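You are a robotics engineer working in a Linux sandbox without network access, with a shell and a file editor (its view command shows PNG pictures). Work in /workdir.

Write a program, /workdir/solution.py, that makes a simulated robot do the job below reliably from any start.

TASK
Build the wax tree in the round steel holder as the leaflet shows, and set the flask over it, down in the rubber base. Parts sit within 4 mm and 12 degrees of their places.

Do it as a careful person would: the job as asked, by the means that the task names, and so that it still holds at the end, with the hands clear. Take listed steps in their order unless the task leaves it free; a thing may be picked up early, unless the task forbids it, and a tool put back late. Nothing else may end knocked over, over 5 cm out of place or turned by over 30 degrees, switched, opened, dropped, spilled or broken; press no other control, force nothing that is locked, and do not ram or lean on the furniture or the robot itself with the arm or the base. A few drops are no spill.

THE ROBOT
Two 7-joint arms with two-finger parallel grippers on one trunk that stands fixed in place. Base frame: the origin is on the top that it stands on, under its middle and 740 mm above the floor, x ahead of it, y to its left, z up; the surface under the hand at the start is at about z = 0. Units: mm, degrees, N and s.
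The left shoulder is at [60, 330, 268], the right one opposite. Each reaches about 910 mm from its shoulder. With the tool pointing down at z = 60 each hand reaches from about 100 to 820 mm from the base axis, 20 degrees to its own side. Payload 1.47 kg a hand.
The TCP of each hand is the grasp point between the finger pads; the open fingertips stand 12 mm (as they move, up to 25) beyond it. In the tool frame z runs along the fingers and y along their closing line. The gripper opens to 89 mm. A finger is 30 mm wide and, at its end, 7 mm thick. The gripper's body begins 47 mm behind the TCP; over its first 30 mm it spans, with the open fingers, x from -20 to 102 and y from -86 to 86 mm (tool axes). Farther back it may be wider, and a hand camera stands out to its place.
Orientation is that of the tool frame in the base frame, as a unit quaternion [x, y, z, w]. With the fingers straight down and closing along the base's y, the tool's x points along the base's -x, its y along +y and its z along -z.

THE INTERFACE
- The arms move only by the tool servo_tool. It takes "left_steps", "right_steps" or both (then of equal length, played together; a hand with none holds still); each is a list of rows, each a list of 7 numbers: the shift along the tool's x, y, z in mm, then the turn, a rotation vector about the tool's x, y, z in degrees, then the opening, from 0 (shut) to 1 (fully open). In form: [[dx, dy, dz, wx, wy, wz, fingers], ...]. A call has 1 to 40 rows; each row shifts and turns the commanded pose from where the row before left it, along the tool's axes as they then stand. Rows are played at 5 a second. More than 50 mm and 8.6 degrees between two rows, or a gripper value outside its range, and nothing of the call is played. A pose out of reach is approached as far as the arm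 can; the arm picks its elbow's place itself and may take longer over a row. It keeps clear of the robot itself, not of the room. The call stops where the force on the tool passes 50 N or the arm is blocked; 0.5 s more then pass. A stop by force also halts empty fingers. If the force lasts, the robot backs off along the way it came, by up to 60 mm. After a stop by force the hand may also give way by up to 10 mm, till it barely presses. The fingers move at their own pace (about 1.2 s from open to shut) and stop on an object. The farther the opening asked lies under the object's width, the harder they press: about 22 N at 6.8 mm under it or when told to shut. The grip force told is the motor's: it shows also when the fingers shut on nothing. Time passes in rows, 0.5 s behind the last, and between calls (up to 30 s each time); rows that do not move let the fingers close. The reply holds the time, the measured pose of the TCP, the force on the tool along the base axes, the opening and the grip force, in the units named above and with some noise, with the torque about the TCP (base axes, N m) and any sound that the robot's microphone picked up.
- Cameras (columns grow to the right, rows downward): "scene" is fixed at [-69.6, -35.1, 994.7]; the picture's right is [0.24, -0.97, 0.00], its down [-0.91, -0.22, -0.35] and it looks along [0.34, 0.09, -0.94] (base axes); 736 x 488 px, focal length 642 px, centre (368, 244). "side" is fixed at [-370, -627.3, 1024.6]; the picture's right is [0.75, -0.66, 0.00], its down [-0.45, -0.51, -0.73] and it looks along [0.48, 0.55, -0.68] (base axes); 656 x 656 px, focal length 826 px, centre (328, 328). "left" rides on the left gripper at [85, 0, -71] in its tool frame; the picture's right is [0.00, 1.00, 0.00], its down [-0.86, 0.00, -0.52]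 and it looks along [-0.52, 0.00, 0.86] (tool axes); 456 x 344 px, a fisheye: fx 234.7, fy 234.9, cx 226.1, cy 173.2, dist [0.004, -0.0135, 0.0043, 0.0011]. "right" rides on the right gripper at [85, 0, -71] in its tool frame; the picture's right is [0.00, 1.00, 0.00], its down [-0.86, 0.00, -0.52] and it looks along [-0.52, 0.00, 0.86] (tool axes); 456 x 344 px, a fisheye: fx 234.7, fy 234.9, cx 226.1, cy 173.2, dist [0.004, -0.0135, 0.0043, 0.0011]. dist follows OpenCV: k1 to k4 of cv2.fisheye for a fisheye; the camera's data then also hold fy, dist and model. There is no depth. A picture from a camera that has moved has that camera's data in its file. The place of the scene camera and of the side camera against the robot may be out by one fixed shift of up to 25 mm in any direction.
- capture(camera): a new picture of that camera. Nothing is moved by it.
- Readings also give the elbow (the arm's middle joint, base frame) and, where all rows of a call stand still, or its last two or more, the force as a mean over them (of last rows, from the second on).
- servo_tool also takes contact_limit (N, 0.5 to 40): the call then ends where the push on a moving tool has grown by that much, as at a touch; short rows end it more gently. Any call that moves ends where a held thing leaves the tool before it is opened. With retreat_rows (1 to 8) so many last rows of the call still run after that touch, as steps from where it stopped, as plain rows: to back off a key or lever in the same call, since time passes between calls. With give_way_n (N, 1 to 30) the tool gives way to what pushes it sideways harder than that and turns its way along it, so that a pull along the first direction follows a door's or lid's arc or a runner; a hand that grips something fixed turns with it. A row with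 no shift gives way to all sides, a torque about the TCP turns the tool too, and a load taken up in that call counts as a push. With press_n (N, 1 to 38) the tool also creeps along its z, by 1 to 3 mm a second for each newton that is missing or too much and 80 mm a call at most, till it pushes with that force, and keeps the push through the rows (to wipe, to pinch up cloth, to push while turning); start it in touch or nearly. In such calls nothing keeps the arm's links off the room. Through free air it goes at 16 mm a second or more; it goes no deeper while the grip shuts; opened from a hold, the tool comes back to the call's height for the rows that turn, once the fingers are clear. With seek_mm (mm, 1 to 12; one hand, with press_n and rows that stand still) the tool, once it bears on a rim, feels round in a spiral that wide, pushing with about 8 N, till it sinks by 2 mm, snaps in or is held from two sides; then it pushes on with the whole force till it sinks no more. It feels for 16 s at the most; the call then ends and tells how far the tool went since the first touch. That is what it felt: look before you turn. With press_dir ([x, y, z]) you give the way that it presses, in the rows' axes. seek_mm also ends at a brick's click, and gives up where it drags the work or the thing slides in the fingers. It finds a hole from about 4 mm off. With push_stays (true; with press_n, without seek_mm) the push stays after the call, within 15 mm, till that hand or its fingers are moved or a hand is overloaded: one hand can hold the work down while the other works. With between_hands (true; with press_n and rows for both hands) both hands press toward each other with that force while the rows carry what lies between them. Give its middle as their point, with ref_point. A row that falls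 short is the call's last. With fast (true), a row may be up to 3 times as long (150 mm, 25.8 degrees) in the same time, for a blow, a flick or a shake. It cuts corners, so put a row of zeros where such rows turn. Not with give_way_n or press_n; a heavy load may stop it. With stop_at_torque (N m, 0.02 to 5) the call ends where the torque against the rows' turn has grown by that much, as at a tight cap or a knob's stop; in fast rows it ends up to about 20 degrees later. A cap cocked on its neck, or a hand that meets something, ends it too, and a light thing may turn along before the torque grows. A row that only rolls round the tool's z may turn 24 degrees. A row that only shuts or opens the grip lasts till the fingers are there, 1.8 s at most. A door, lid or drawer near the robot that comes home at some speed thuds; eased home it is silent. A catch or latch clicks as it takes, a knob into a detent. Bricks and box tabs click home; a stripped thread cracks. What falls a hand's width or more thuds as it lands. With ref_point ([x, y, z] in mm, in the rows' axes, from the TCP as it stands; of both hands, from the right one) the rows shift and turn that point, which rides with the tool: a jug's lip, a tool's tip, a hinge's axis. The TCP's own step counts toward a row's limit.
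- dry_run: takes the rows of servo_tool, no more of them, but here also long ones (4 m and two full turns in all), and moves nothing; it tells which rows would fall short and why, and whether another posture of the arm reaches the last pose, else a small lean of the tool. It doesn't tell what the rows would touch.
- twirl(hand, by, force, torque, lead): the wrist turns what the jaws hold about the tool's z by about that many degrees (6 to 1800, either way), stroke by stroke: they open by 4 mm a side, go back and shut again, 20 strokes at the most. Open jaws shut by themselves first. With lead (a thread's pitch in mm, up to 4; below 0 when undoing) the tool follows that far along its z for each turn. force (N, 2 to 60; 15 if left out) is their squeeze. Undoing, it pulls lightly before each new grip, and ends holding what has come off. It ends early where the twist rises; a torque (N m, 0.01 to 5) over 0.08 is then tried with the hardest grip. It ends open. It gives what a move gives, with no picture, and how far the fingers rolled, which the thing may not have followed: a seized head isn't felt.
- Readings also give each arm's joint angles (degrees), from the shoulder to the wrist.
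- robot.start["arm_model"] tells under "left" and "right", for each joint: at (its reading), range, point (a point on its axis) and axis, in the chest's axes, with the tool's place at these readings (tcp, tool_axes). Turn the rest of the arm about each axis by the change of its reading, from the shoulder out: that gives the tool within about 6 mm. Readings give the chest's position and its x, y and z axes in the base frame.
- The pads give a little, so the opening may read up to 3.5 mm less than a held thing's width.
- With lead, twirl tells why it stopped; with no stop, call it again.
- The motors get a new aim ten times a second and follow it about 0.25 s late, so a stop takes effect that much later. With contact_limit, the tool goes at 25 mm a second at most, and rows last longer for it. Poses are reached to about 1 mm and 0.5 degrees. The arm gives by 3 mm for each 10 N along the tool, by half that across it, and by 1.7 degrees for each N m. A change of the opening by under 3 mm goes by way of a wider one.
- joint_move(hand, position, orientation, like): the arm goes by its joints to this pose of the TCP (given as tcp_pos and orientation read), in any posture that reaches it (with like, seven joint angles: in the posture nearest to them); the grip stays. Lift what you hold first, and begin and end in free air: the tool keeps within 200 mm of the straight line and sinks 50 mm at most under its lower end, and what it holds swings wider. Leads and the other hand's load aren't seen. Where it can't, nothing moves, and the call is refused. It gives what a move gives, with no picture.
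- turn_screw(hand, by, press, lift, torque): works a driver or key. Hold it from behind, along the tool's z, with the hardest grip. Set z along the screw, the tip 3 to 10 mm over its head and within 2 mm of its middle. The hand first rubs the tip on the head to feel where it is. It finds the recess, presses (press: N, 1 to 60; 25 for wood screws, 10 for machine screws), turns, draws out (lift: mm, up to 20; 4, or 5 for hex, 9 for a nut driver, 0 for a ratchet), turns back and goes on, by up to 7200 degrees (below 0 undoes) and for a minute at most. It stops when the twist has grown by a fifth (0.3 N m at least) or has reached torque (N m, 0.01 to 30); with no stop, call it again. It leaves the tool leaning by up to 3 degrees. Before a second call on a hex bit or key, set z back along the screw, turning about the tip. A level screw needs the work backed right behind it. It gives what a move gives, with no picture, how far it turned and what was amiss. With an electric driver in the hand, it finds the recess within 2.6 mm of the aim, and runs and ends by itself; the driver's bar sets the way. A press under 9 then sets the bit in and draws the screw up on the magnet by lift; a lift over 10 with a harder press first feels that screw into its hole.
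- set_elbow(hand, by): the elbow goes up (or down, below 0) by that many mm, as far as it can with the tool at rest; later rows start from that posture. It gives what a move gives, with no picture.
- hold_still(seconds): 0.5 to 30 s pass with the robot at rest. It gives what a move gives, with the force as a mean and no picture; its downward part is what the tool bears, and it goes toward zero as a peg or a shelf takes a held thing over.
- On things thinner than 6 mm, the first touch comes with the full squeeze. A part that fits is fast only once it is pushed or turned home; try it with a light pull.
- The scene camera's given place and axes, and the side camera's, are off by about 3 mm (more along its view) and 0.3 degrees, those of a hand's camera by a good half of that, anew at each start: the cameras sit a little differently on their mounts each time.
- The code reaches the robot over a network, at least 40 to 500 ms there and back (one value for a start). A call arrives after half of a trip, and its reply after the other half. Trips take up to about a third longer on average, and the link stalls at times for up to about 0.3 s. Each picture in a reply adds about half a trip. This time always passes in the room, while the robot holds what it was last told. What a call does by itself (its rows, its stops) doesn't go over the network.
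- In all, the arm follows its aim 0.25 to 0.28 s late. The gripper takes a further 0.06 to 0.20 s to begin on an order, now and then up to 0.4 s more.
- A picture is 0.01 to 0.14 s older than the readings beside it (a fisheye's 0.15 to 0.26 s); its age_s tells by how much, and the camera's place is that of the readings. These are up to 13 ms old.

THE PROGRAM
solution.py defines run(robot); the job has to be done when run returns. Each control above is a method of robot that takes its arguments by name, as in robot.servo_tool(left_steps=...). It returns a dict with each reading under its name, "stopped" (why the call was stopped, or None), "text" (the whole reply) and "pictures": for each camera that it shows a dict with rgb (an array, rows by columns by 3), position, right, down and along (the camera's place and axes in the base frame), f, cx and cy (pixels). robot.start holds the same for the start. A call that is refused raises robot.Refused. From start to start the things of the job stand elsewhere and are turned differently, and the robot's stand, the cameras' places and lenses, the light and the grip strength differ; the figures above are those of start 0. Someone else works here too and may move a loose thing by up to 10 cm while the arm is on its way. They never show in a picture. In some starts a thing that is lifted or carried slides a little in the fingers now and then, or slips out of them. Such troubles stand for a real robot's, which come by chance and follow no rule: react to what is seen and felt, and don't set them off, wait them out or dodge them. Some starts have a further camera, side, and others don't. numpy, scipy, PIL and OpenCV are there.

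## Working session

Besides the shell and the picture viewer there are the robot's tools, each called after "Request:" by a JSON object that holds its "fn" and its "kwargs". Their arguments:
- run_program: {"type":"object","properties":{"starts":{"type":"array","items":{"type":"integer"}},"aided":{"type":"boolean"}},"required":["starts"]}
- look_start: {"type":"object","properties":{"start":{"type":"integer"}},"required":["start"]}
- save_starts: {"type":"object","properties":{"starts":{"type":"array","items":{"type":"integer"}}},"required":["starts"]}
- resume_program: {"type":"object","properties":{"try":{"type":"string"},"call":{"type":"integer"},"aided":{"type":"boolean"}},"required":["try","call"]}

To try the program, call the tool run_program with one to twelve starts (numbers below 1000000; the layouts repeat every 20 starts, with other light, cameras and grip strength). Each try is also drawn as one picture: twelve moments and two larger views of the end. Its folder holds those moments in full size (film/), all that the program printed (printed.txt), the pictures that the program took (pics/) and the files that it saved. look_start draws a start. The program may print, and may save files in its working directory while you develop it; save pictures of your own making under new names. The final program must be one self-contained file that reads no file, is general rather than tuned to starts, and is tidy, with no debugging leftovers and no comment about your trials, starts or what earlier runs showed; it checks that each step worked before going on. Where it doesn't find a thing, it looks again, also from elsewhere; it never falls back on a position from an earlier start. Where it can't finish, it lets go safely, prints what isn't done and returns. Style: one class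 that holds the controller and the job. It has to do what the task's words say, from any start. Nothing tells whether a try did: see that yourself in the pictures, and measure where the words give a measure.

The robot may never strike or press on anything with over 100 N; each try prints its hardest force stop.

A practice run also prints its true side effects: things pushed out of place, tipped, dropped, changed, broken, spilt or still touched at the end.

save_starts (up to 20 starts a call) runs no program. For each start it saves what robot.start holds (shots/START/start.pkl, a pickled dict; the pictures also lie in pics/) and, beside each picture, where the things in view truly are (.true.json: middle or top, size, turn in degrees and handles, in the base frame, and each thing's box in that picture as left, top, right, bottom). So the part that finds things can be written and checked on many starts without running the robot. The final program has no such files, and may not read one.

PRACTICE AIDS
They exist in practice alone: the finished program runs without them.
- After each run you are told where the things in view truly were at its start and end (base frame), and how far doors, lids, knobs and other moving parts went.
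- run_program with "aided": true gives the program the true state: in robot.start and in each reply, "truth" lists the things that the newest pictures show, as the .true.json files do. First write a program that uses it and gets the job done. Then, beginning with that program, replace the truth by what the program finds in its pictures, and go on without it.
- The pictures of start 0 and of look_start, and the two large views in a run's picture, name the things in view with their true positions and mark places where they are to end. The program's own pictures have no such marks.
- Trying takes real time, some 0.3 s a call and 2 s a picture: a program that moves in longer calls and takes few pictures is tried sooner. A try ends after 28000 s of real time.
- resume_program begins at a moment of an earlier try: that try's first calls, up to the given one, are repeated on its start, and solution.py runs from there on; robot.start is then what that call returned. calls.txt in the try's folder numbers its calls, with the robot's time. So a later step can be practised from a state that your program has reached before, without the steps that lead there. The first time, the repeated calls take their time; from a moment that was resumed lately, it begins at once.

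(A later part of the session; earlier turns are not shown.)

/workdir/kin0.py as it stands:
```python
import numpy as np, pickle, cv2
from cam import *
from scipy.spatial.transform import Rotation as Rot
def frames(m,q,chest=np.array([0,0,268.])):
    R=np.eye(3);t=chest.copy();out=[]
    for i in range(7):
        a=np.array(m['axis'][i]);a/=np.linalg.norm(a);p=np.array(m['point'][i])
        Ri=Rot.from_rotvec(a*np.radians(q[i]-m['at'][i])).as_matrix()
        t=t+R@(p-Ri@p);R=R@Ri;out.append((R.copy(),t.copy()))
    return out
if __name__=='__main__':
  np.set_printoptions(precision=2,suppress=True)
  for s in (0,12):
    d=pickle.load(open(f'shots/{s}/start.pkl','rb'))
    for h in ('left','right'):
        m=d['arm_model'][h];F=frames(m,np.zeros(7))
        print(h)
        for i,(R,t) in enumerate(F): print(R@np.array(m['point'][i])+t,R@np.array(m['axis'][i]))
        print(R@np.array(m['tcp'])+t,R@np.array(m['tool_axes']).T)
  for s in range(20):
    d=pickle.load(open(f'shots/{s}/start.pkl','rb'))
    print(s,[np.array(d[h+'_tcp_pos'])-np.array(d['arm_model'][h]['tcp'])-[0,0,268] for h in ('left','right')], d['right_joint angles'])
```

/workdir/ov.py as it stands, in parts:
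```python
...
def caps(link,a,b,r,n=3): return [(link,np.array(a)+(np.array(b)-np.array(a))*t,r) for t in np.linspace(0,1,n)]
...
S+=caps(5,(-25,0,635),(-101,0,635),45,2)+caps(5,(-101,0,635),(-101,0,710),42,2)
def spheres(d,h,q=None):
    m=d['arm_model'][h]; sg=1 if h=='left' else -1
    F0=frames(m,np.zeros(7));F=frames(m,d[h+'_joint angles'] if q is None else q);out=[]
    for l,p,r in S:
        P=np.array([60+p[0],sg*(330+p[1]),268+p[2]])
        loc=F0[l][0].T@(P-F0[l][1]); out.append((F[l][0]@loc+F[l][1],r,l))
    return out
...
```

View /workdir/v/l.png

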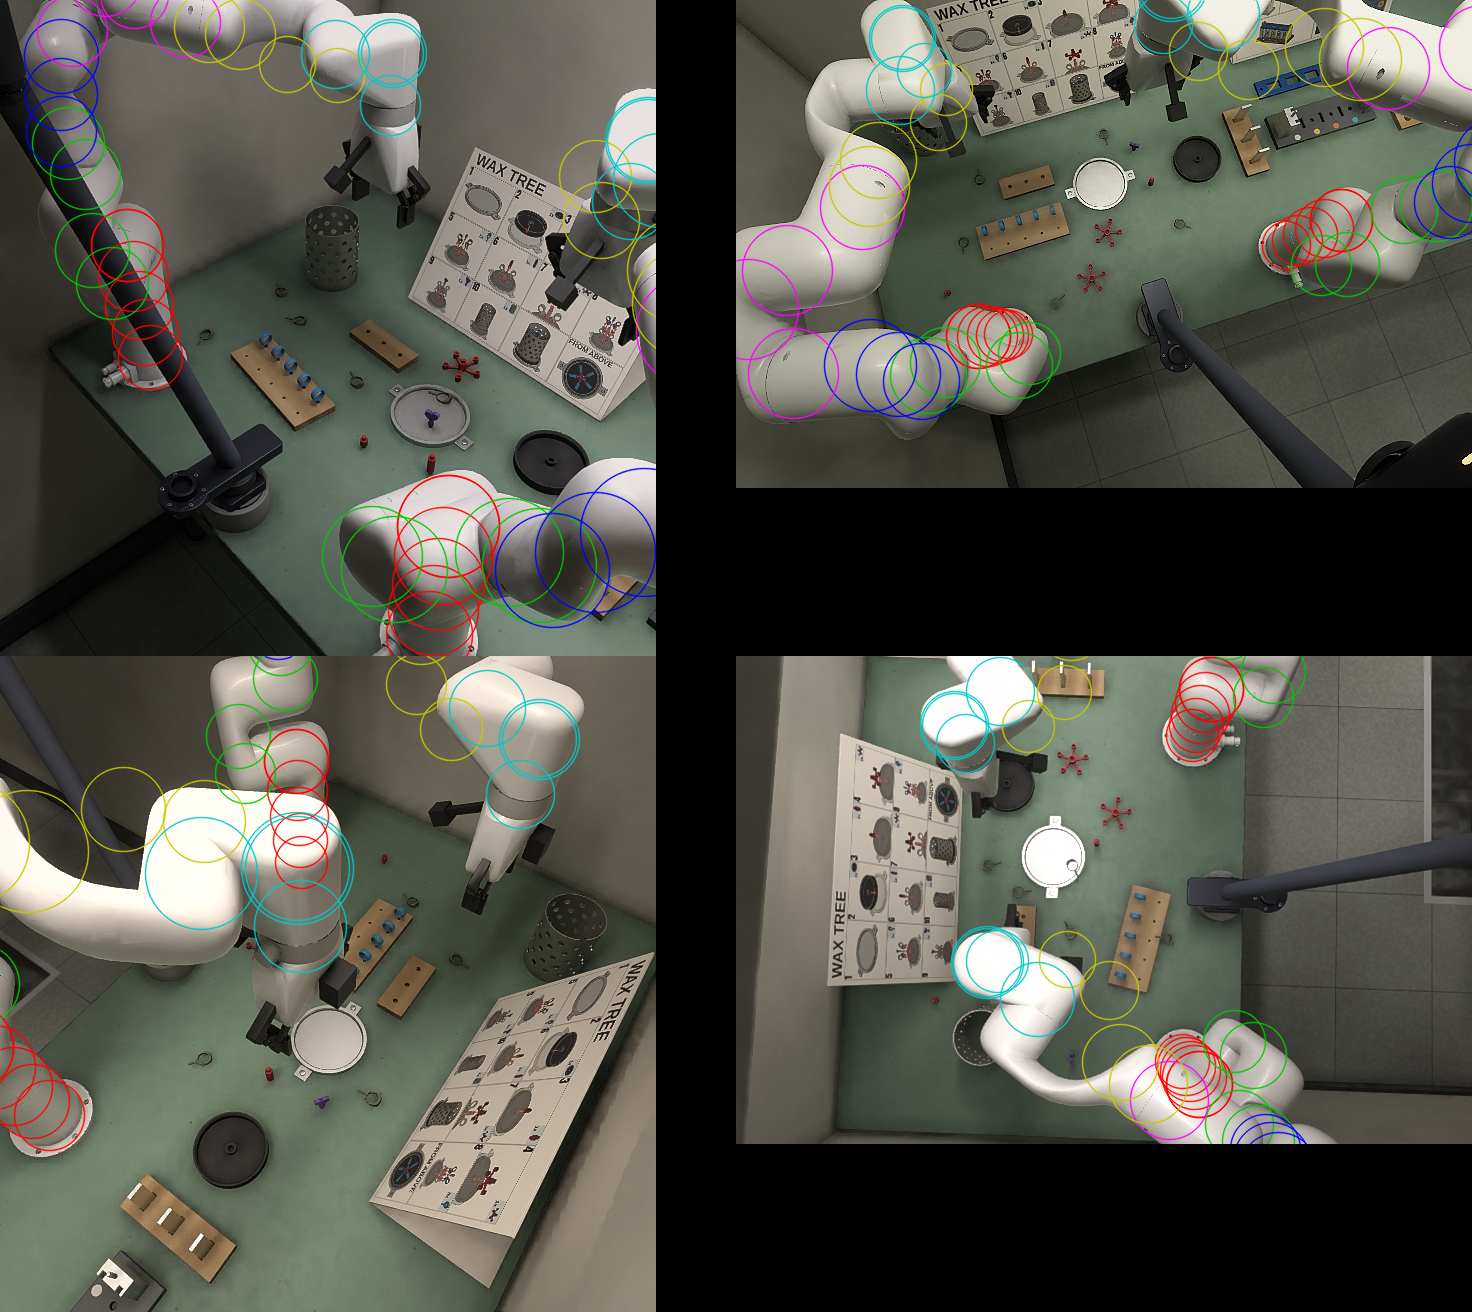

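```bash
cd /workdir; python3 - <<'E'
s=open('ov.py').read()
a=s.index('S=caps');b=s.index('def spheres')
s=s[:a]+'''S=caps(0,(0,0,-240),(0,0,0),52,5)
S+=caps(1,(0,-95,0),(0,-95,110),48,2)+caps(1,(0,0,130),(0,0,180),48,2)
S+=caps(2,(52.5,0,293),(0,0,200),48,3)
S+=caps(3,(52.5,90,293),(-25,90,293),46,2)+caps(3,(-25,50,370),(-25,0,420),45,2)
S+=caps(4,(-25,0,470),(-25,0,480),44,1)+caps(4,(-25,65,560),(-25,75,635),33,2)
S+=caps(5,(-25,0,635),(-101,-15,620),45,2)+caps(5,(-30,-45,635),(-101,0,710),42,2)
'''+s[b:]
open('ov.py','w').write(s)
E
python3 ov.py 12:side 12:scene 3:scene 1:side
```

```text
(no output)
```

View /workdir/v/l.png

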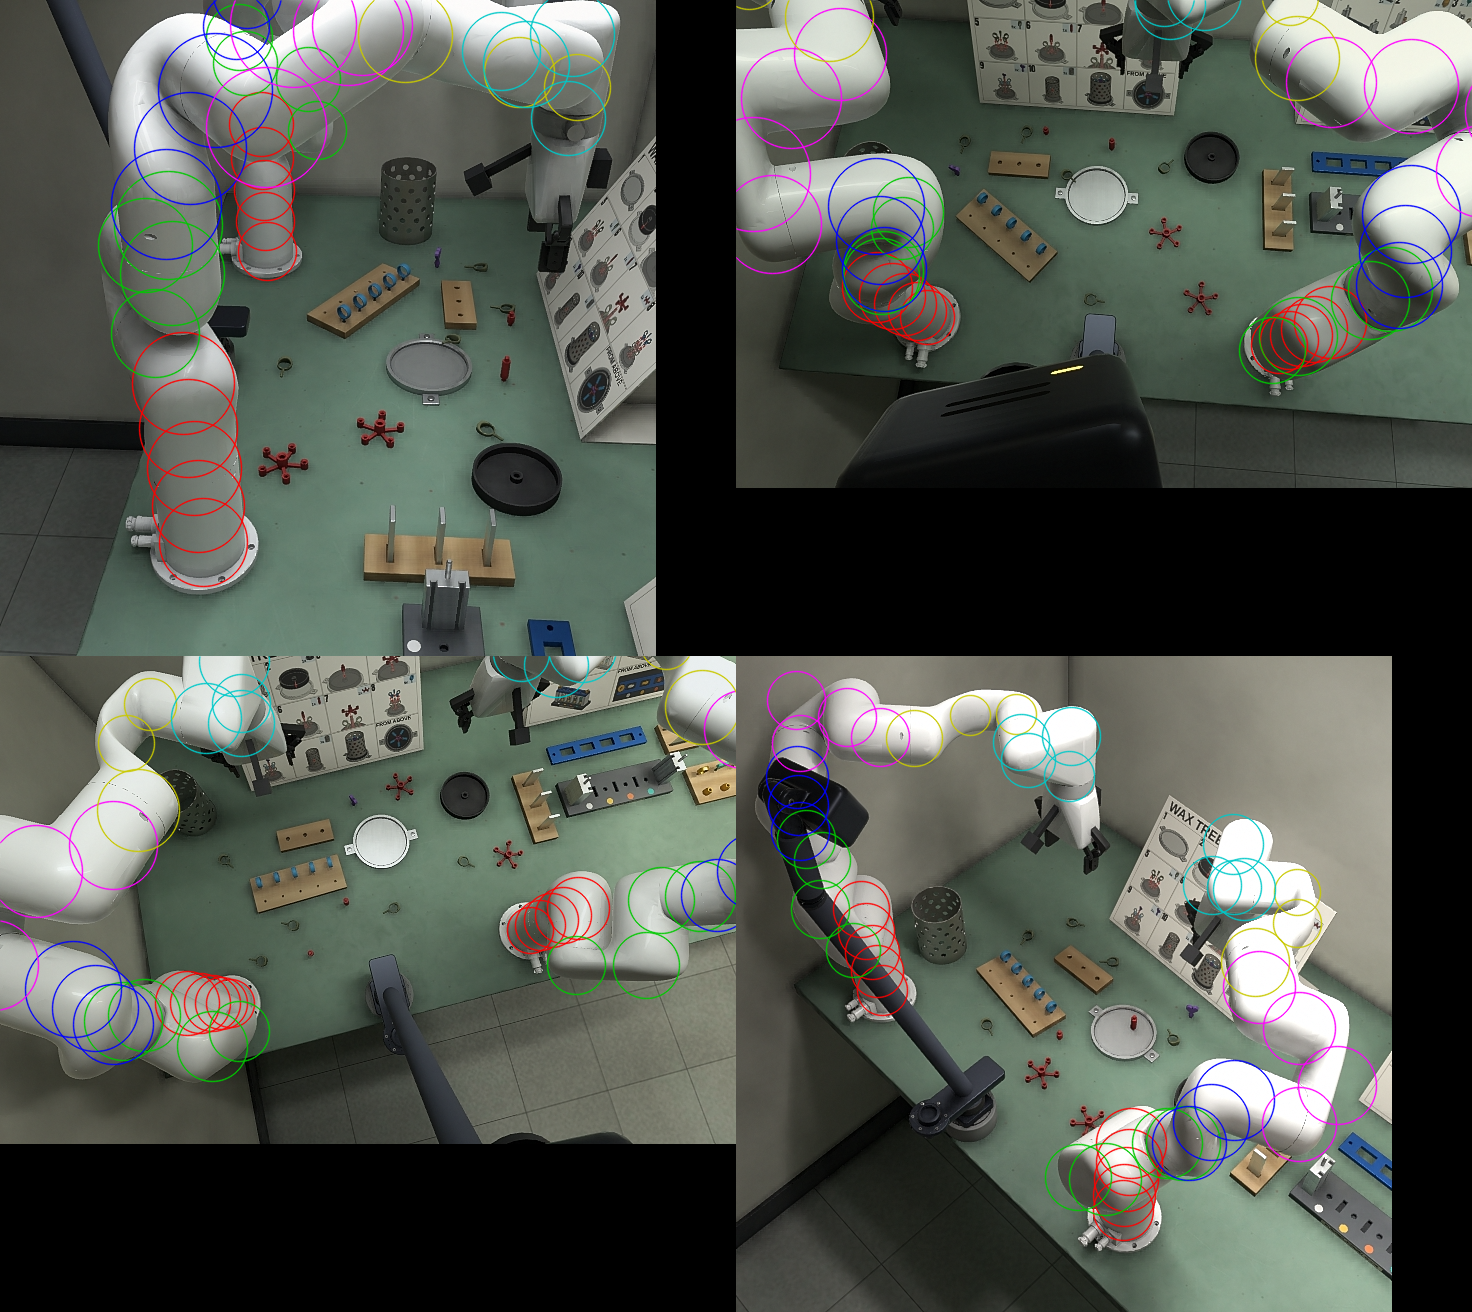

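```bash
cd /workdir; cat > base.py <<'E'
import numpy as np, cv2, json, pickle
from scipy.spatial.transform import Rotation as Rot
np.set_printoptions(precision=2,suppress=True,linewidth=200)
DOWN=np.diag([-1.,1,-1])
def _r(a,i,j):
    a=np.radians(np.asarray(a,float));R=np.zeros(a.shape+(3,3));k=3-i-j
    R[...,k,k]=1;R[...,i,i]=R[...,j,j]=np.cos(a);R[...,j,i]=np.sin(a);R[...,i,j]=-np.sin(a);return R
def rx(a): return _r(a,1,2)
def ry(a): return _r(a,2,0)
def rz(a): return _r(a,0,1)
M=np.diag([1.,-1,1]);SH=np.array([60.,-330,268]);U=np.array([52.5,0,293]);V=np.array([-77.5,0,342.5]);T6=np.array([-76,0,246.8]);FL=np.diag([-1.,-1,1])
LO=np.array([-175,-116,-175,-3,-175,-95,-175.]);HI=np.array([175,118,175,181,175,178,175.])
def fk(h,q):
    q=np.asarray(q,float)
    R3=rz(q[...,0])@ry(q[...,1])@rz(q[...,2]);E=SH+R3@U;R4=R3@ry(q[...,3]);W=E+R4@V;R6=R4@rz(q[...,4])@ry(q[...,5]);p=W+R6@T6;R=R6@rz(q[...,6])@FL
    if h=='left': return p@M,M@R@M,E@M
    return p,R,E
def ik(h,p,R,step=2):
    p=np.array(p,float)
    if h=='left': p=M@p;R=M@R@M
    q7=np.arange(-172,173,step);R6=R@FL@rz(-q7);w=p-R6@T6-SH;d=np.linalg.norm(w,axis=1)
    c=(d*d-U@U-V@V)/(2*np.linalg.norm(U)*np.linalg.norm(V));ok=abs(c)<1
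    q7,R6,w,d,c=q7[ok],R6[ok],w[ok],d[ok],c[ok]
    q4=np.degrees(np.arccos(c)+np.arctan2(U[0],U[2])-np.arctan2(V[0],V[2]))
    w4=ry(-q4)@U+V;w6=np.einsum('nji,nj->ni',R6,w)
    rr=np.hypot(w6[:,0],w6[:,2]);out=[]
    for sg in (1,-1):
        with np.errstate(invalid='ignore'): q6=np.degrees(-np.arctan2(w6[:,0],w6[:,2])+sg*np.arccos(w4[:,2]/rr))
        q6=(q6+180)%360-180
        w5=np.einsum('nij,nj->ni',ry(q6),w6)
        q5=np.degrees(np.arctan2(w4[:,1],w4[:,0])-np.arctan2(w5[:,1],w5[:,0]));q5=(q5+180)%360-180
        R3=R6@ry(-q6)@rz(-q5)@ry(-q4)
        for s2 in (1,-1):
            q2=s2*np.degrees(np.arccos(np.clip(R3[:,2,2],-1,1)));q1=np.degrees(np.arctan2(s2*R3[:,1,2],s2*R3[:,0,2]));q3=np.degrees(np.arctan2(s2*R3[:,2,1],-s2*R3[:,2,0]))
            out.append(np.stack([q1,q2,q3,q4,q5,q6,q7],1))
    q=np.concatenate(out);return q[((q>LO+2)&(q<HI-2)).all(1)]
class B:
    def __init__(s,robot):
        s.r=robot; s.last=robot.start; s.g={h:min(1,s.last[h+'_gripper_width']/89) for h in('left','right')}
        s.cmd={h:s.pose(h) for h in s.g}; s.verbose=True
    def pose(s,h):
        return np.array(s.last[h+'_tcp_pos']),Rot.from_quat(s.last[h+'_orientation']).as_matrix()
    def q(s,h): return np.array(s.last[h+'_joint angles'])
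    def rows(s,h,p,R,g=None,step=40,turn=8):
        p0,R0=s.cmd[h]; p=np.array(p,float)
        w=Rot.from_matrix(R0.T@R).as_rotvec()
        n=int(max(1,np.ceil(np.linalg.norm(p-p0)/step),np.ceil(np.degrees(np.linalg.norm(w))/turn)))
        if g is not None: s.g[h]=g
        rows=[];Rc=R0
        for i in range(n):
            rows.append([*(Rc.T@(p-p0)/n),*np.degrees(w/n),s.g[h]]); Rc=Rc@Rot.from_rotvec(w/n).as_matrix()
        return [[float(x) for x in r] for r in rows]
    def log(s,h,p,R,tag=''):
        q,Q=s.pose(h);L=s.last
        extra=[l for l in L['text'].split('\n') if not (l.split(':')[0] in L and not l.startswith(('sound','stopped'))) and 'allow a turn' not in l and not l.startswith(('chest','stops so','hardest'))]
        if s.verbose: print(tag,h[0],L['time_s'],np.round(p,1),'e',np.round(q-p,1),np.round(np.degrees(Rot.from_matrix(Q@R.T).as_rotvec()),1),'F',L[h+'_wrist_force'],'w',L[h+'_gripper_width'],L[h+'_gripper_force'],'q',s.q(h).round().astype(int),'el',np.round(L[h+'_elbow']).astype(int),extra or '')
    def move(s,h,p=None,R=None,g=None,step=40,turn=8,still=0,**kw):
        p=s.cmd[h][0] if p is None else np.array(p,float); R=s.cmd[h][1] if R is None else R
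        rows=s.rows(h,p,R,g,step,turn);rows+=[[0,0,0,0,0,0,s.g[h]]]*still
        s.last=s.r.servo_tool(**{h+'_steps':rows},**kw)
        s.cmd[h]=(p,R)
        if s.last['stopped'] or 'short' in s.last['text'] or 'press_n' in kw: s.cmd[h]=s.pose(h)
        s.log(h,p,R)
        return s.last
    def jm(s,h,p,R,like=None):
        kw={} if like is None else {'like':[float(x) for x in like]}
        try: s.last=s.r.joint_move(hand=h,position=[float(x) for x in p],orientation=[float(x) for x in Rot.from_matrix(R).as_quat()],**kw)
        except s.r.Refused as e: print('REFUSED',e); return False
        s.cmd[h]=(np.array(p,float),R); s.log(h,np.array(p,float),R,'JM'); return True
    def cap(s,c):
        return s.r.capture(camera=c)
    def truth(s,name,cams=('scene',)):
        out=[]
        for c in cams:
            t=s.cap(c)['truth']
            out+=[x for x in (t['things'] if isinstance(t,dict) else t) if name in x['name']]
        return out
E
cat > ex.py <<'E'
def pick(h,p,R,ey):
    Q=ik(h,p,R,1);E=fk(h,Q)[2]
    c=abs(E[:,1]-ey)+(E[:,2]<400)*1000+(abs(Q[:,0])>120)*500+(abs(Q[:,4])>120)*500+abs(Q[:,2])*.1
    return Q[c.argmin()]
def run(robot):
    b=B(robot);h='right'
    print(robot.start['truth'] if not isinstance(robot.start['truth'],list) else robot.start['truth'][:1])
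    for ey in (-330,-200):
        p=np.array([400,-330,200.]);q=pick(h,p,DOWN,ey);print('want',q)
        b.jm(h,p,DOWN,q)
        b.move(h,still=10)
        b.move(h,p-[0,0,100]);b.move(h,p)
        b.move(h,p,rz(-90)@DOWN);b.move(h,p,rz(-180)@DOWN);b.move(h,p,rz(-90)@DOWN);b.move(h,p,DOWN)
        b.move(h,p+[0,200,0]);b.move(h,p+[-150,200,0]);b.move(h,p+[-150,0,0]);b.move(h,p)
        for by in (30,-60):
            try:
                b.last=robot.set_elbow(hand=h,by=by);b.log(h,p,DOWN,'EL')
            except robot.Refused as e: print(e)
    b.move(h,[170,-170,150],rz(-90)@DOWN)
    for g in (1,.75,.5,.25,.1,0):
        b.move(h,[170,-170,35],g=g,still=4)
        b.move(h,[170,-170,5],step=2,contact_limit=2)
        b.move(h,still=3)
        b.move(h,[170,-170,35])
    print(b.last['text'])
    b.move(h,[170,-170,150])
    rows=b.rows(h,[30,-100,40],rz(-90)@DOWN)
    r=robot.dry_run(right_steps=rows);print(r)
    rows=b.rows(h,[300,-100,150],rz(-90)@DOWN)
    r=robot.dry_run(right_steps=rows);print(r)
    rows=b.rows(h,[300,600,150],rz(-90)@DOWN)
    r=robot.dry_run(right_steps=rows);print(r)
E
cat base.py ex.py > solution.py; python3 -c "
from base import *
q=np.array([44.4, -17.2, -7.6, 121.3, -2.3, 75.8, -142.2]);p,R,E=fk('left',q);print(p,R,E)
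Q=ik('left',p,R);print(len(Q),abs(fk('left',Q)[0]-p).max(),abs(fk('left',Q)[1]-R).max());print(Q[abs(Q-q).sum(1).argmin()])"
```

```text
[378.1  102.15 307.31] [[-1. -0. -0.]
 [-0.  1.  0.]
 [ 0.  0. -1.]] [ 38.47 360.8  563.28]
187 5.684341886080801e-13 8.1922316153004715e-16
[  45.23  -17.23   -8.31  121.3    -2.52   75.81 -142.  ]
```

Request:
{"fn": "run_program", "kwargs": {"starts": [0], "aided": true}}

```text
start 0: the program crashed; ended at 60 s after 31 calls; force stops 0; side effects: none; picture: runs/003_start0/film.png
truly, at the start (base frame, mm): rubber sprue base middle [404.0, -260.0, 10.0], turned -164.0 degrees; short wax trunk middle [214.0, -45.0, 14.0], turned -148.0 degrees; wax runner middle [462.0, -31.0, 9.0], turned 81.0 degrees; green signet pattern middle [168.0, 325.0, 4.0], turned 110.0 degrees; green signet pattern middle [354.0, 339.0, 4.0], turned -20.0 degrees; green signet pattern middle [322.0, 253.0, 4.0], turned 27.0 degrees; green signet pattern middle [377.0, -53.0, 8.0], turned 16.0 degrees; green signet pattern middle [302.0, 71.0, 4.0], turned -19.0 degrees; long wax trunk middle [255.0, -149.0, 23.0], turned -2.0 degrees; wax runner middle [273.0, -306.0, 9.0], turned 119.0 degrees; blue band pattern middle [231.0, 224.0, 25.0], turned -6.0 degrees; blue band pattern middle [227.0, 185.0, 25.0], turned -6.0 degrees; blue band pattern middle [223.0, 145.0, 25.0], turned -6.0 degrees; blue band pattern middle [218.0, 105.0, 25.0], turned -6.0 degrees; blue band pattern middle [214.0, 65.0, 25.0], turned -6.0 degrees; purple heart pattern middle [320.0, -87.0, 22.0], turned 112.0 degrees
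truly, at the end (base frame, mm): rubber sprue base middle [404.0, -260.0, 10.0], turned -164.0 degrees; short wax trunk middle [214.0, -45.0, 14.0], turned -148.0 degrees; wax runner middle [462.0, -31.0, 9.0], turned 81.0 degrees; green signet pattern middle [168.0, 325.0, 4.0], turned 110.0 degrees; green signet pattern middle [354.0, 339.0, 4.0], turned -20.0 degrees; green signet pattern middle [322.0, 253.0, 4.0], turned 27.0 degrees; green signet pattern middle [377.0, -53.0, 8.0], turned 16.0 degrees; green signet pattern middle [302.0, 71.0, 4.0], turned -19.0 degrees; long wax trunk middle [255.0, -149.0, 23.0], turned -2.0 degrees; wax runner middle [273.0, -306.0, 9.0], turned 119.0 degrees; blue band pattern middle [231.0, 224.0, 25.0], turned -6.0 degrees; blue band pattern middle [227.0, 185.0, 25.0], turned -6.0 degrees; blue band pattern middle [223.0, 145.0, 25.0], turned -6.0 degrees; blue band pattern middle [218.0, 105.0, 25.0], turned -6.0 degrees; blue band pattern middle [214.0, 65.0, 25.0], turned -6.0 degrees; purple heart pattern middle [320.0, -87.0, 22.0], turned 112.0 degrees
0.2  0.2 27.3] F [0.1, 0.0, 0.6] w 89.2 0.0 q [-117 -116   44  135   77  140  175] el [220 -97 175] 
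 r 43.4 [ 400. -330.  200.] e [-0.8 -1.   1.5] [  0.1   0.1 117.1] F [0.6, 0.4, -0.5] w 89.2 0.2 q [-117 -116   44  135   76  140  176] el [219 -98 177] 
 r 44.4 [ 400. -330.  200.] e [-0.3 -2.1  1.2] [ 0.4  0.2 26.7] F [0.7, 0.9, 0.4] w 89.2 0.0 q [-118 -115   44  135   76  140  176] el [223 -98 175] 
 r 46.7 [ 400. -330.  200.] e [-0.6  0.1  0.9] [0.  0.1 0.2] F [0.7, -0.3, -0.8] w 89.2 0.1 q [-99 -95  57 137  68 116 120] el [151 -48 272] 
 r 49.6 [ 400. -130.  200.] e [-0.7 -2.7 -0.3] [-0.1  0.1  0. ] F [0.7, -0.8, 0.2] w 89.2 0.1 q [-74 -90  61 128  72 113 155] el [ 24 -35 291] 
 r 51.4 [ 250. -130.  200.] e [146.6  -1.6  -0.7] [-0.1  0.1  0. ] F [0.1, -0.5, -0.1] w 89.2 0.1 q [-73 -91  61 128  72 113 155] el [ 22 -36 291] 
 r 52.4 [ 250. -330.  200.] e [145.9 197.2  -0.8] [0. 0. 0.] F [-0.3, 0.5, -0.7] w 89.2 0.1 q [-73 -91  61 128  71 113 155] el [ 22 -36 291] 
 r 54.3 [ 400. -330.  200.] e [0.5 1.5 0.9] [ 0.1 -0.  -0. ] F [-0.3, 0.2, 0.7] w 89.2 0.1 q [-91 -83  60 138  62 104 126] el [112 -43 330] 
EL r 55.5 [ 400. -330.  200.] e [1.5 2.2 0.8] [-0.1  0.1  0. ] F [-0.7, 0.6, 0.4] w 89.2 0.0 q [-88 -77  61 138  60  99 128] el [ 95 -49 358] 
EL r 56.8 [ 400. -330.  200.] e [1.6 2.3 1. ] [-0.2  0.   0. ] F [0.1, -0.6, -0.5] w 89.2 0.0 q [-95 -89  59 137  65 110 123] el [132 -44 300] 
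 r 58.4 [ 170. -170.  150.] e [ 161.9 -109.6   35.6] [-0.3 -0.3 63.4] F [-0.2, 0.1, -0.2] w 89.2 0.1 q [ -83 -104   53  148   65  121  153] el [ 63 -36 226] 
 r 59.4 [ 170. -170.   35.] e [ 162.2 -109.7  150.5] [0.2 0.2 0.1] F [-0.8, -0.1, 0.8] w 89.2 0.1 q [ -83 -104   53  148   65  121  153] el [ 67 -37 226] 
Traceback (most recent call last):
  File "solution.py", line 99, in run
    b.move(h,[170,-170,5],step=2,contact_limit=2)
    ~~~~~~^^^^^^^^^^^^^^^^^^^^^^^^^^^^^^^^^^^^^^^
  File "solution.py", line 60, in move
    s.last=s.r.servo_tool(**{h+'_steps':rows},**kw)
           ~~~~~~~~~~~~~~^^^^^^^^^^^^^^^^^^^^^^^^^^
Refused: the rows must be a list of 1 to 40 entries
```

```bash
cd /workdir; head -n 24 runs/003_start0/printed.txt
```

```text
[{'name': 'rubber sprue base', 'centre': [404.0, -260.0, 10.0], 'size': [112.0, 112.0, 19.0], 'yaw': -164.0, 'tilt': 0, 'foot_top_z': [0.0, 19.0]}]
want [-20.9  -25.06  19.39 144.58   9.39  59.56 172.  ]
JM r 7.0 [ 400. -330.  200.] e [0.3 0.  0. ] [0.1 0.  0.2] F [0.1, -1.2, 0.0] w 89.2 0.1 q [-21 -25  20 144  10  60 172] el [  -8 -285  553] 
 r 10.2 [ 400. -330.  200.] e [0.3 0.  0.2] [ 0.1 -0.1  0.3] F [0.1, 0.3, 0.0] w 89.2 0.1 q [-21 -25  19 144  10  60 172] el [  -8 -285  553] 
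 r 11.6 [ 400. -330.  100.] e [ 0.5  0.6 -0.4] [0.1 0.1 0.3] F [1.5, 0.9, -0.6] w 89.2 0.0 q [-22 -13  23 153   8  39 174] el [  48 -304  564] 
 r 13.0 [ 400. -330.  200.] e [ 1.4 -1.2 -0.1] [ 0.1 -0.3  0.3] F [0.4, 0.5, 0.3] w 89.2 0.0 q [-22 -25  20 144  10  59 171] el [  -8 -284  553] 
 r 16.4 [ 400. -330.  200.] e [-0.4  0.1  0.7] [ 0.1  0.1 27.6] F [-0.7, 0.2, -1.4] w 89.2 0.0 q [-117 -116   44  135   77  140  175] el [220 -97 176] 
 r 18.1 [ 400. -330.  200.] e [-0.8 -1.6  0.9] [  0.1   0.  117. ] F [-1.3, -0.1, -0.2] w 89.2 0.2 q [-117 -115   44  135   76  140  175] el [221 -98 176] 
 r 19.1 [ 400. -330.  200.] e [-1.7 -1.7  1.1] [ 0.1  0.1 26.7] F [-0.3, 0.1, -0.5] w 89.2 0.0 q [-117 -115   44  135   76  140  176] el [221 -98 176] 
 r 21.5 [ 400. -330.  200.] e [0.4 0.5 0.3] [0.  0.  0.2] F [0.3, -0.4, 0.2] w 89.2 0.0 q [-99 -95  57 137  68 116 120] el [149 -48 274] 
 r 24.5 [ 400. -130.  200.] e [-1.  -0.6  0.5] [0.1 0.  0. ] F [-0.5, 0.0, -0.6] w 89.2 0.0 q [-74 -90  61 128  72 113 155] el [ 20 -36 291] 
 r 26.3 [ 250. -130.  200.] e [145.5  -0.3   0.3] [0.1 0.  0. ] F [0.5, 0.3, 0.3] w 89.2 0.2 q [-73 -90  61 128  71 113 155] el [ 19 -34 289] 
 r 27.4 [ 250. -330.  200.] e [145.5 199.6   0.3] [0. 0. 0.] F [-0.4, 0.1, -0.7] w 89.2 0.1 q [-73 -90  61 128  71 113 155] el [ 19 -34 289] 
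 r 29.3 [ 400. -330.  200.] e [ 1.1  1.1 -1.4] [0.1 0.1 0. ] F [-1.0, 0.6, -0.4] w 89.2 0.1 q [-91 -83  60 138  63 104 126] el [113 -43 332] 
EL r 30.5 [ 400. -330.  200.] e [ 1.4  1.5 -1.2] [0.2 0.1 0. ] F [-0.5, -0.1, -0.5] w 89.2 0.0 q [-88 -77  61 138  60  98 128] el [ 96 -49 359] 
EL r 31.8 [ 400. -330.  200.] e [ 2.4  1.6 -1.1] [0. 0. 0.] F [0.0, 0.1, 0.2] w 89.2 0.0 q [-95 -89  59 137  66 109 123] el [127 -45 303] 
want [-51.24 -34.65  45.95 143.42  26.84  64.85 157.  ]
JM r 33.9 [ 400. -330.  200.] e [ 0.4  0.  -0.3] [ 0.1  0.  -0.2] F [0.0, -0.2, -0.6] w 89.2 0.1 q [-51 -34  46 143  26  65 158] el [   6 -202  530] 
 r 36.9 [ 400. -330.  200.] e [ 0.3  0.1 -0.2] [ 0.  -0.1 -0.2] F [0.3, 1.1, 0.9] w 89.2 0.0 q [-51 -34  46 144  27  65 157] el [   6 -202  530] 
 r 38.3 [ 400. -330.  100.] e [ 0.7  0.4 -2.1] [ 0.1  0.1 -0.2] F [0.7, -0.2, 0.6] w 89.2 0.0 q [-56 -21  58 152  27  42 160] el [  53 -242  551] 
 r 39.8 [ 400. -330.  200.] e [-0.5 -2.  -0.9] [ 0.1 -0.3 -0.2] F [-0.1, 0.9, 0.4] w 89.2 0.0 q [-50 -34  45 144  26  64 157] el [   1 -202  531] 
 r 42.3 [ 400. -330.  200.] e [ 0.5 -0.9 -0.4] [-0.2  0.2 27.3] F [0.1, 0.0, 0.6] w 89.2 0.0 q [-117 -116   44  135   77  140  175] el [220 -97 175] 
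 r 43.4 [ 400. -330.  200.] e [-0.8 -1.   1.5] [  0.1   0.1 117.1] F [0.6, 0.4, -0.5] w 89.2 0.2 q [-117 -116   44  135   76  140  176] el [219 -98 177] 
 r 44.4 [ 400. -330.  200.] e [-0.3 -2.1  1.2] [ 0.4  0.2 26.7] F [0.7, 0.9, 0.4] w 89.2 0.0 q [-118 -115   44  135   76  140  176] el [223 -98 175] 
```

```bash
cd /workdir; cat >> base.py <<'E'
def posture(h,p,R,q0=None):
    Q=ik(h,p,R,1)
    if not len(Q): return None
    E=fk(h,Q)[2]
    c=(np.maximum(0,abs(Q)-[130,90,130,165,130,150,150])**2).sum(1)*.3+np.maximum(0,540-E[:,2])+abs(Q[:,4])*.3+abs(Q[:,2])*.1
    if h=='left': c+=np.maximum(0,E[:,1]-320)*10
    if q0 is not None: c+=abs(Q-q0).sum(1)*.2
    return Q[c.argmin()]
def go(b,h,p,R):
    q=posture(h,p,R,b.q(h))
    if q is None: print('no ik',p);return False
    return b.jm(h,p,R,q)
def tool(yaw,tilt=0): return rz(yaw)@ry(-tilt)@DOWN
E
cat > ex.py <<'E'
import time
def run(robot):
    b=B(robot);h='right';t0=time.time()
    go(b,'left',[300,250,330],tool(-90))
    go(b,h,[170,-170,150],tool(-90))
    for d in ([30,0,0],[0,30,0],[0,0,-30],[.5,0,0],[0,.5,0],[-1,0,0],[0,-1,0]):
        b.move(h,b.cmd[h][0]+d);b.move(h);b.move(h,still=5)
    b.move(h,[170,-170,35])
    for g in (1,.75,.5,.25,.1,0):
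        b.move(h,[170,-170,35],g=g,still=4)
        b.move(h,[170,-170,5],step=2,contact_limit=2)
        b.move(h,still=3)
        b.move(h,[170,-170,35])
    print(b.last['text'])
    b.move(h,[170,-170,150],g=1)
    for p in ([30,-100,40],[300,-100,150],[300,600,150]):
        r=robot.dry_run(right_steps=b.rows(h,p,tool(-90)));r.pop('truth',0);print(r)
    print('real',time.time()-t0)
    def view(c,yaw,tilt,off,zt):
        R=tool(yaw,tilt);cam=R@np.array([85,0,-71]);v=R@np.array([-np.sin(np.radians(off)),0,np.cos(np.radians(off))])
        tip=R@np.array([0,0,13.]);low=tip[2]-15*abs(np.sin(np.radians(tilt)))
        d=(zt-c[2]-low+cam[2])/-v[2]
        d=max(d,105)
        p=np.array(c)-v*d-cam
        go(b,h,p+[0,0,50],R) and go(b,h,p,R) and b.cap(h)
        b.move(h,p+[0,0,50])
    for c,zt in (([404,-260,10],25),([273,-306,9],25),([255,-149,23],12),([214,-45,14],12),([320,-87,22],20),([302,71,4],20),([214,65,25],50)):
        for yaw,tilt,off in ((-90,0,5),(-90,0,30),(-90,20,40),(-180,0,20)):
            if c[1]>0 or c[0]<220: yaw-=90
            view(c,yaw,tilt,off,zt)
    print('real',time.time()-t0)
E
cat base.py ex.py > solution.py
```

```text
(no output)
```

Request:
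{"fn": "run_program", "kwargs": {"starts": [0], "aided": true}}

```text
start 0: the program ran to its end; ended at 228 s after 164 calls; force stops 0; side effects: none; picture: runs/004_start0/film.png
truly, at the start (base frame, mm): rubber sprue base middle [404.0, -260.0, 10.0], turned -164.0 degrees; short wax trunk middle [214.0, -45.0, 14.0], turned -148.0 degrees; wax runner middle [462.0, -31.0, 9.0], turned 81.0 degrees; green signet pattern middle [168.0, 325.0, 4.0], turned 110.0 degrees; green signet pattern middle [354.0, 339.0, 4.0], turned -20.0 degrees; green signet pattern middle [322.0, 253.0, 4.0], turned 27.0 degrees; green signet pattern middle [377.0, -53.0, 8.0], turned 16.0 degrees; green signet pattern middle [302.0, 71.0, 4.0], turned -19.0 degrees; long wax trunk middle [255.0, -149.0, 23.0], turned -2.0 degrees; wax runner middle [273.0, -306.0, 9.0], turned 119.0 degrees; blue band pattern middle [231.0, 224.0, 25.0], turned -6.0 degrees; blue band pattern middle [227.0, 185.0, 25.0], turned -6.0 degrees; blue band pattern middle [223.0, 145.0, 25.0], turned -6.0 degrees; blue band pattern middle [218.0, 105.0, 25.0], turned -6.0 degrees; blue band pattern middle [214.0, 65.0, 25.0], turned -6.0 degrees; purple heart pattern middle [320.0, -87.0, 22.0], turned 112.0 degrees
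truly, at the end (base frame, mm): rubber sprue base middle [404.0, -260.0, 10.0], turned -164.0 degrees; short wax trunk middle [214.0, -45.0, 14.0], turned -148.0 degrees; wax runner middle [462.0, -31.0, 9.0], turned 81.0 degrees; green signet pattern middle [168.0, 325.0, 4.0], turned 110.0 degrees; green signet pattern middle [354.0, 339.0, 4.0], turned -20.0 degrees; green signet pattern middle [322.0, 253.0, 4.0], turned 27.0 degrees; green signet pattern middle [377.0, -53.0, 8.0], turned 16.0 degrees; green signet pattern middle [302.0, 71.0, 4.0], turned -19.0 degrees; long wax trunk middle [255.0, -149.0, 23.0], turned -2.0 degrees; wax runner middle [273.0, -306.0, 9.0], turned 119.0 degrees; blue band pattern middle [231.0, 224.0, 25.0], turned -6.0 degrees; blue band pattern middle [227.0, 185.0, 25.0], turned -6.0 degrees; blue band pattern middle [223.0, 145.0, 25.0], turned -6.0 degrees; blue band pattern middle [218.0, 105.0, 25.0], turned -6.0 degrees; blue band pattern middle [214.0, 65.0, 25.0], turned -6.0 degrees; purple heart pattern middle [320.0, -87.0, 22.0], turned 112.0 degrees
 0.  -0.1] F [-0.1, 0.3, 0.1] w 88.5 0.1 q [ 44  27   7 114  15  53  40] el [ 188 -200  504] 
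 r 201.1 [320.8  71.   87.3] e [ 1.2  0.8 -1.4] [-0.2 -0.1 -0.2] F [-0.4, -1.1, 0.2] w 88.5 0.0 q [ 44  22   8 112  15  60  42] el [ 169 -217  521] 
JM r 204.3 [302.  119.6  83. ] e [ 0. -0.  0.] [ 0.2  0.  -0. ] F [-0.1, 0.9, -0.2] w 88.5 0.1 q [ 62  19   0 118   0  43 152] el [ 129 -204  526] 
JM r 205.4 [302.  119.6  33. ] e [ 0.5 -0.  -0.2] [0.1 0.1 0.2] F [-0.4, -0.5, -0.5] w 88.5 0.1 q [ 62  25   0 119   0  36 152] el [ 143 -180  512] 
 r 207.1 [302.  119.6  83. ] e [-0.3 -0.8 -1.7] [0.2 0.  0.2] F [-1.2, -0.5, 0.3] w 88.5 0.1 q [ 62  19   0 119   0  42 152] el [ 129 -205  528] 
JM r 209.5 [138.5  65.  113. ] e [-0.  -0.4  0.5] [ 0.2 -0.1  0.1] F [-0.8, -0.4, 0.1] w 88.5 0.0 q [ 63  -3  16 141   1  42  78] el [  65 -293  561] 
JM r 210.7 [138.5  65.   63. ] e [-0.  -0.4 -0.1] [ 0.  0. -0.] F [-0.1, -1.1, -0.2] w 88.5 0.1 q [ 62   5  16 143  -2  33  81] el [  85 -256  557] 
 r 212.4 [138.5  65.  113. ] e [-0.7 -0.9  0.2] [ 0.2 -0.1 -0. ] F [-0.3, -1.2, -0.4] w 88.5 0.1 q [ 62  -3  17 141   1  42  78] el [  61 -289  564] 
JM r 214.9 [191.9  65.  113. ] e [-0.  -0.3 -0.5] [-0.   0.1  0.2] F [-0.2, 0.8, 0.2] w 88.5 0.1 q [ 58   0  14 138   0  42  71] el [  76 -278  560] 
JM r 216.1 [191.9  65.   63. ] e [-0.5  0.3 -0.2] [-0.1  0.1  0.1] F [-0.2, 0.5, 0.4] w 88.5 0.0 q [ 58   7  14 140  -3  34  74] el [  94 -251  551] 
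 r 217.7 [191.9  65.  113. ] e [ 0.7 -1.7  0.8] [0.1 0.  0.2] F [0.7, 0.5, -0.7] w 88.5 0.1 q [ 57   0  14 138   0  42  71] el [  76 -284  562] 
JM r 219.2 [248.4  65.  117.3] e [-0.2  0.5  0.3] [-0.2  0.   0. ] F [-0.6, 0.3, 0.1] w 88.5 0.0 q [ 48  11  10 123  17  59  47] el [ 127 -245  546] 
JM r 220.4 [248.4  65.   67.3] e [-0.5 -0.1  0.1] [-0.3  0.   0.1] F [0.2, 0.0, -1.4] w 88.5 0.1 q [ 48  16  10 125  18  52  45] el [ 141 -223  535] 
 r 222.0 [248.4  65.  117.3] e [-0.4 -0.4  0.5] [-0.1 -0.1  0. ] F [0.5, 0.2, 0.4] w 88.5 0.0 q [ 47  10  10 123  17  59  47] el [ 123 -248  545] 
JM r 225.1 [214.  110.3 113. ] e [-0.3 -0.1 -0.5] [-0.2 -0.  -0.3] F [0.0, -0.2, 0.3] w 88.5 0.1 q [108  11 -38 127  10  45 154] el [  62 -228  548] 
JM r 226.3 [214.  110.3  63. ] e [ 0.1  0.1 -0.1] [-0.2 -0.  -0.2] F [0.9, -0.1, -0.1] w 88.5 0.1 q [ 99  16 -28 128  12  38 152] el [  66 -198  537] 
 r 228.0 [214.  110.3 113. ] e [ 0.   0.3 -0.1] [ 0.   0.  -0.2] F [0.1, 0.0, 0.0] w 88.5 0.1 q [100  10 -30 127   7  45 156] el [  67 -231  549] 
real 223.99770164489746
```

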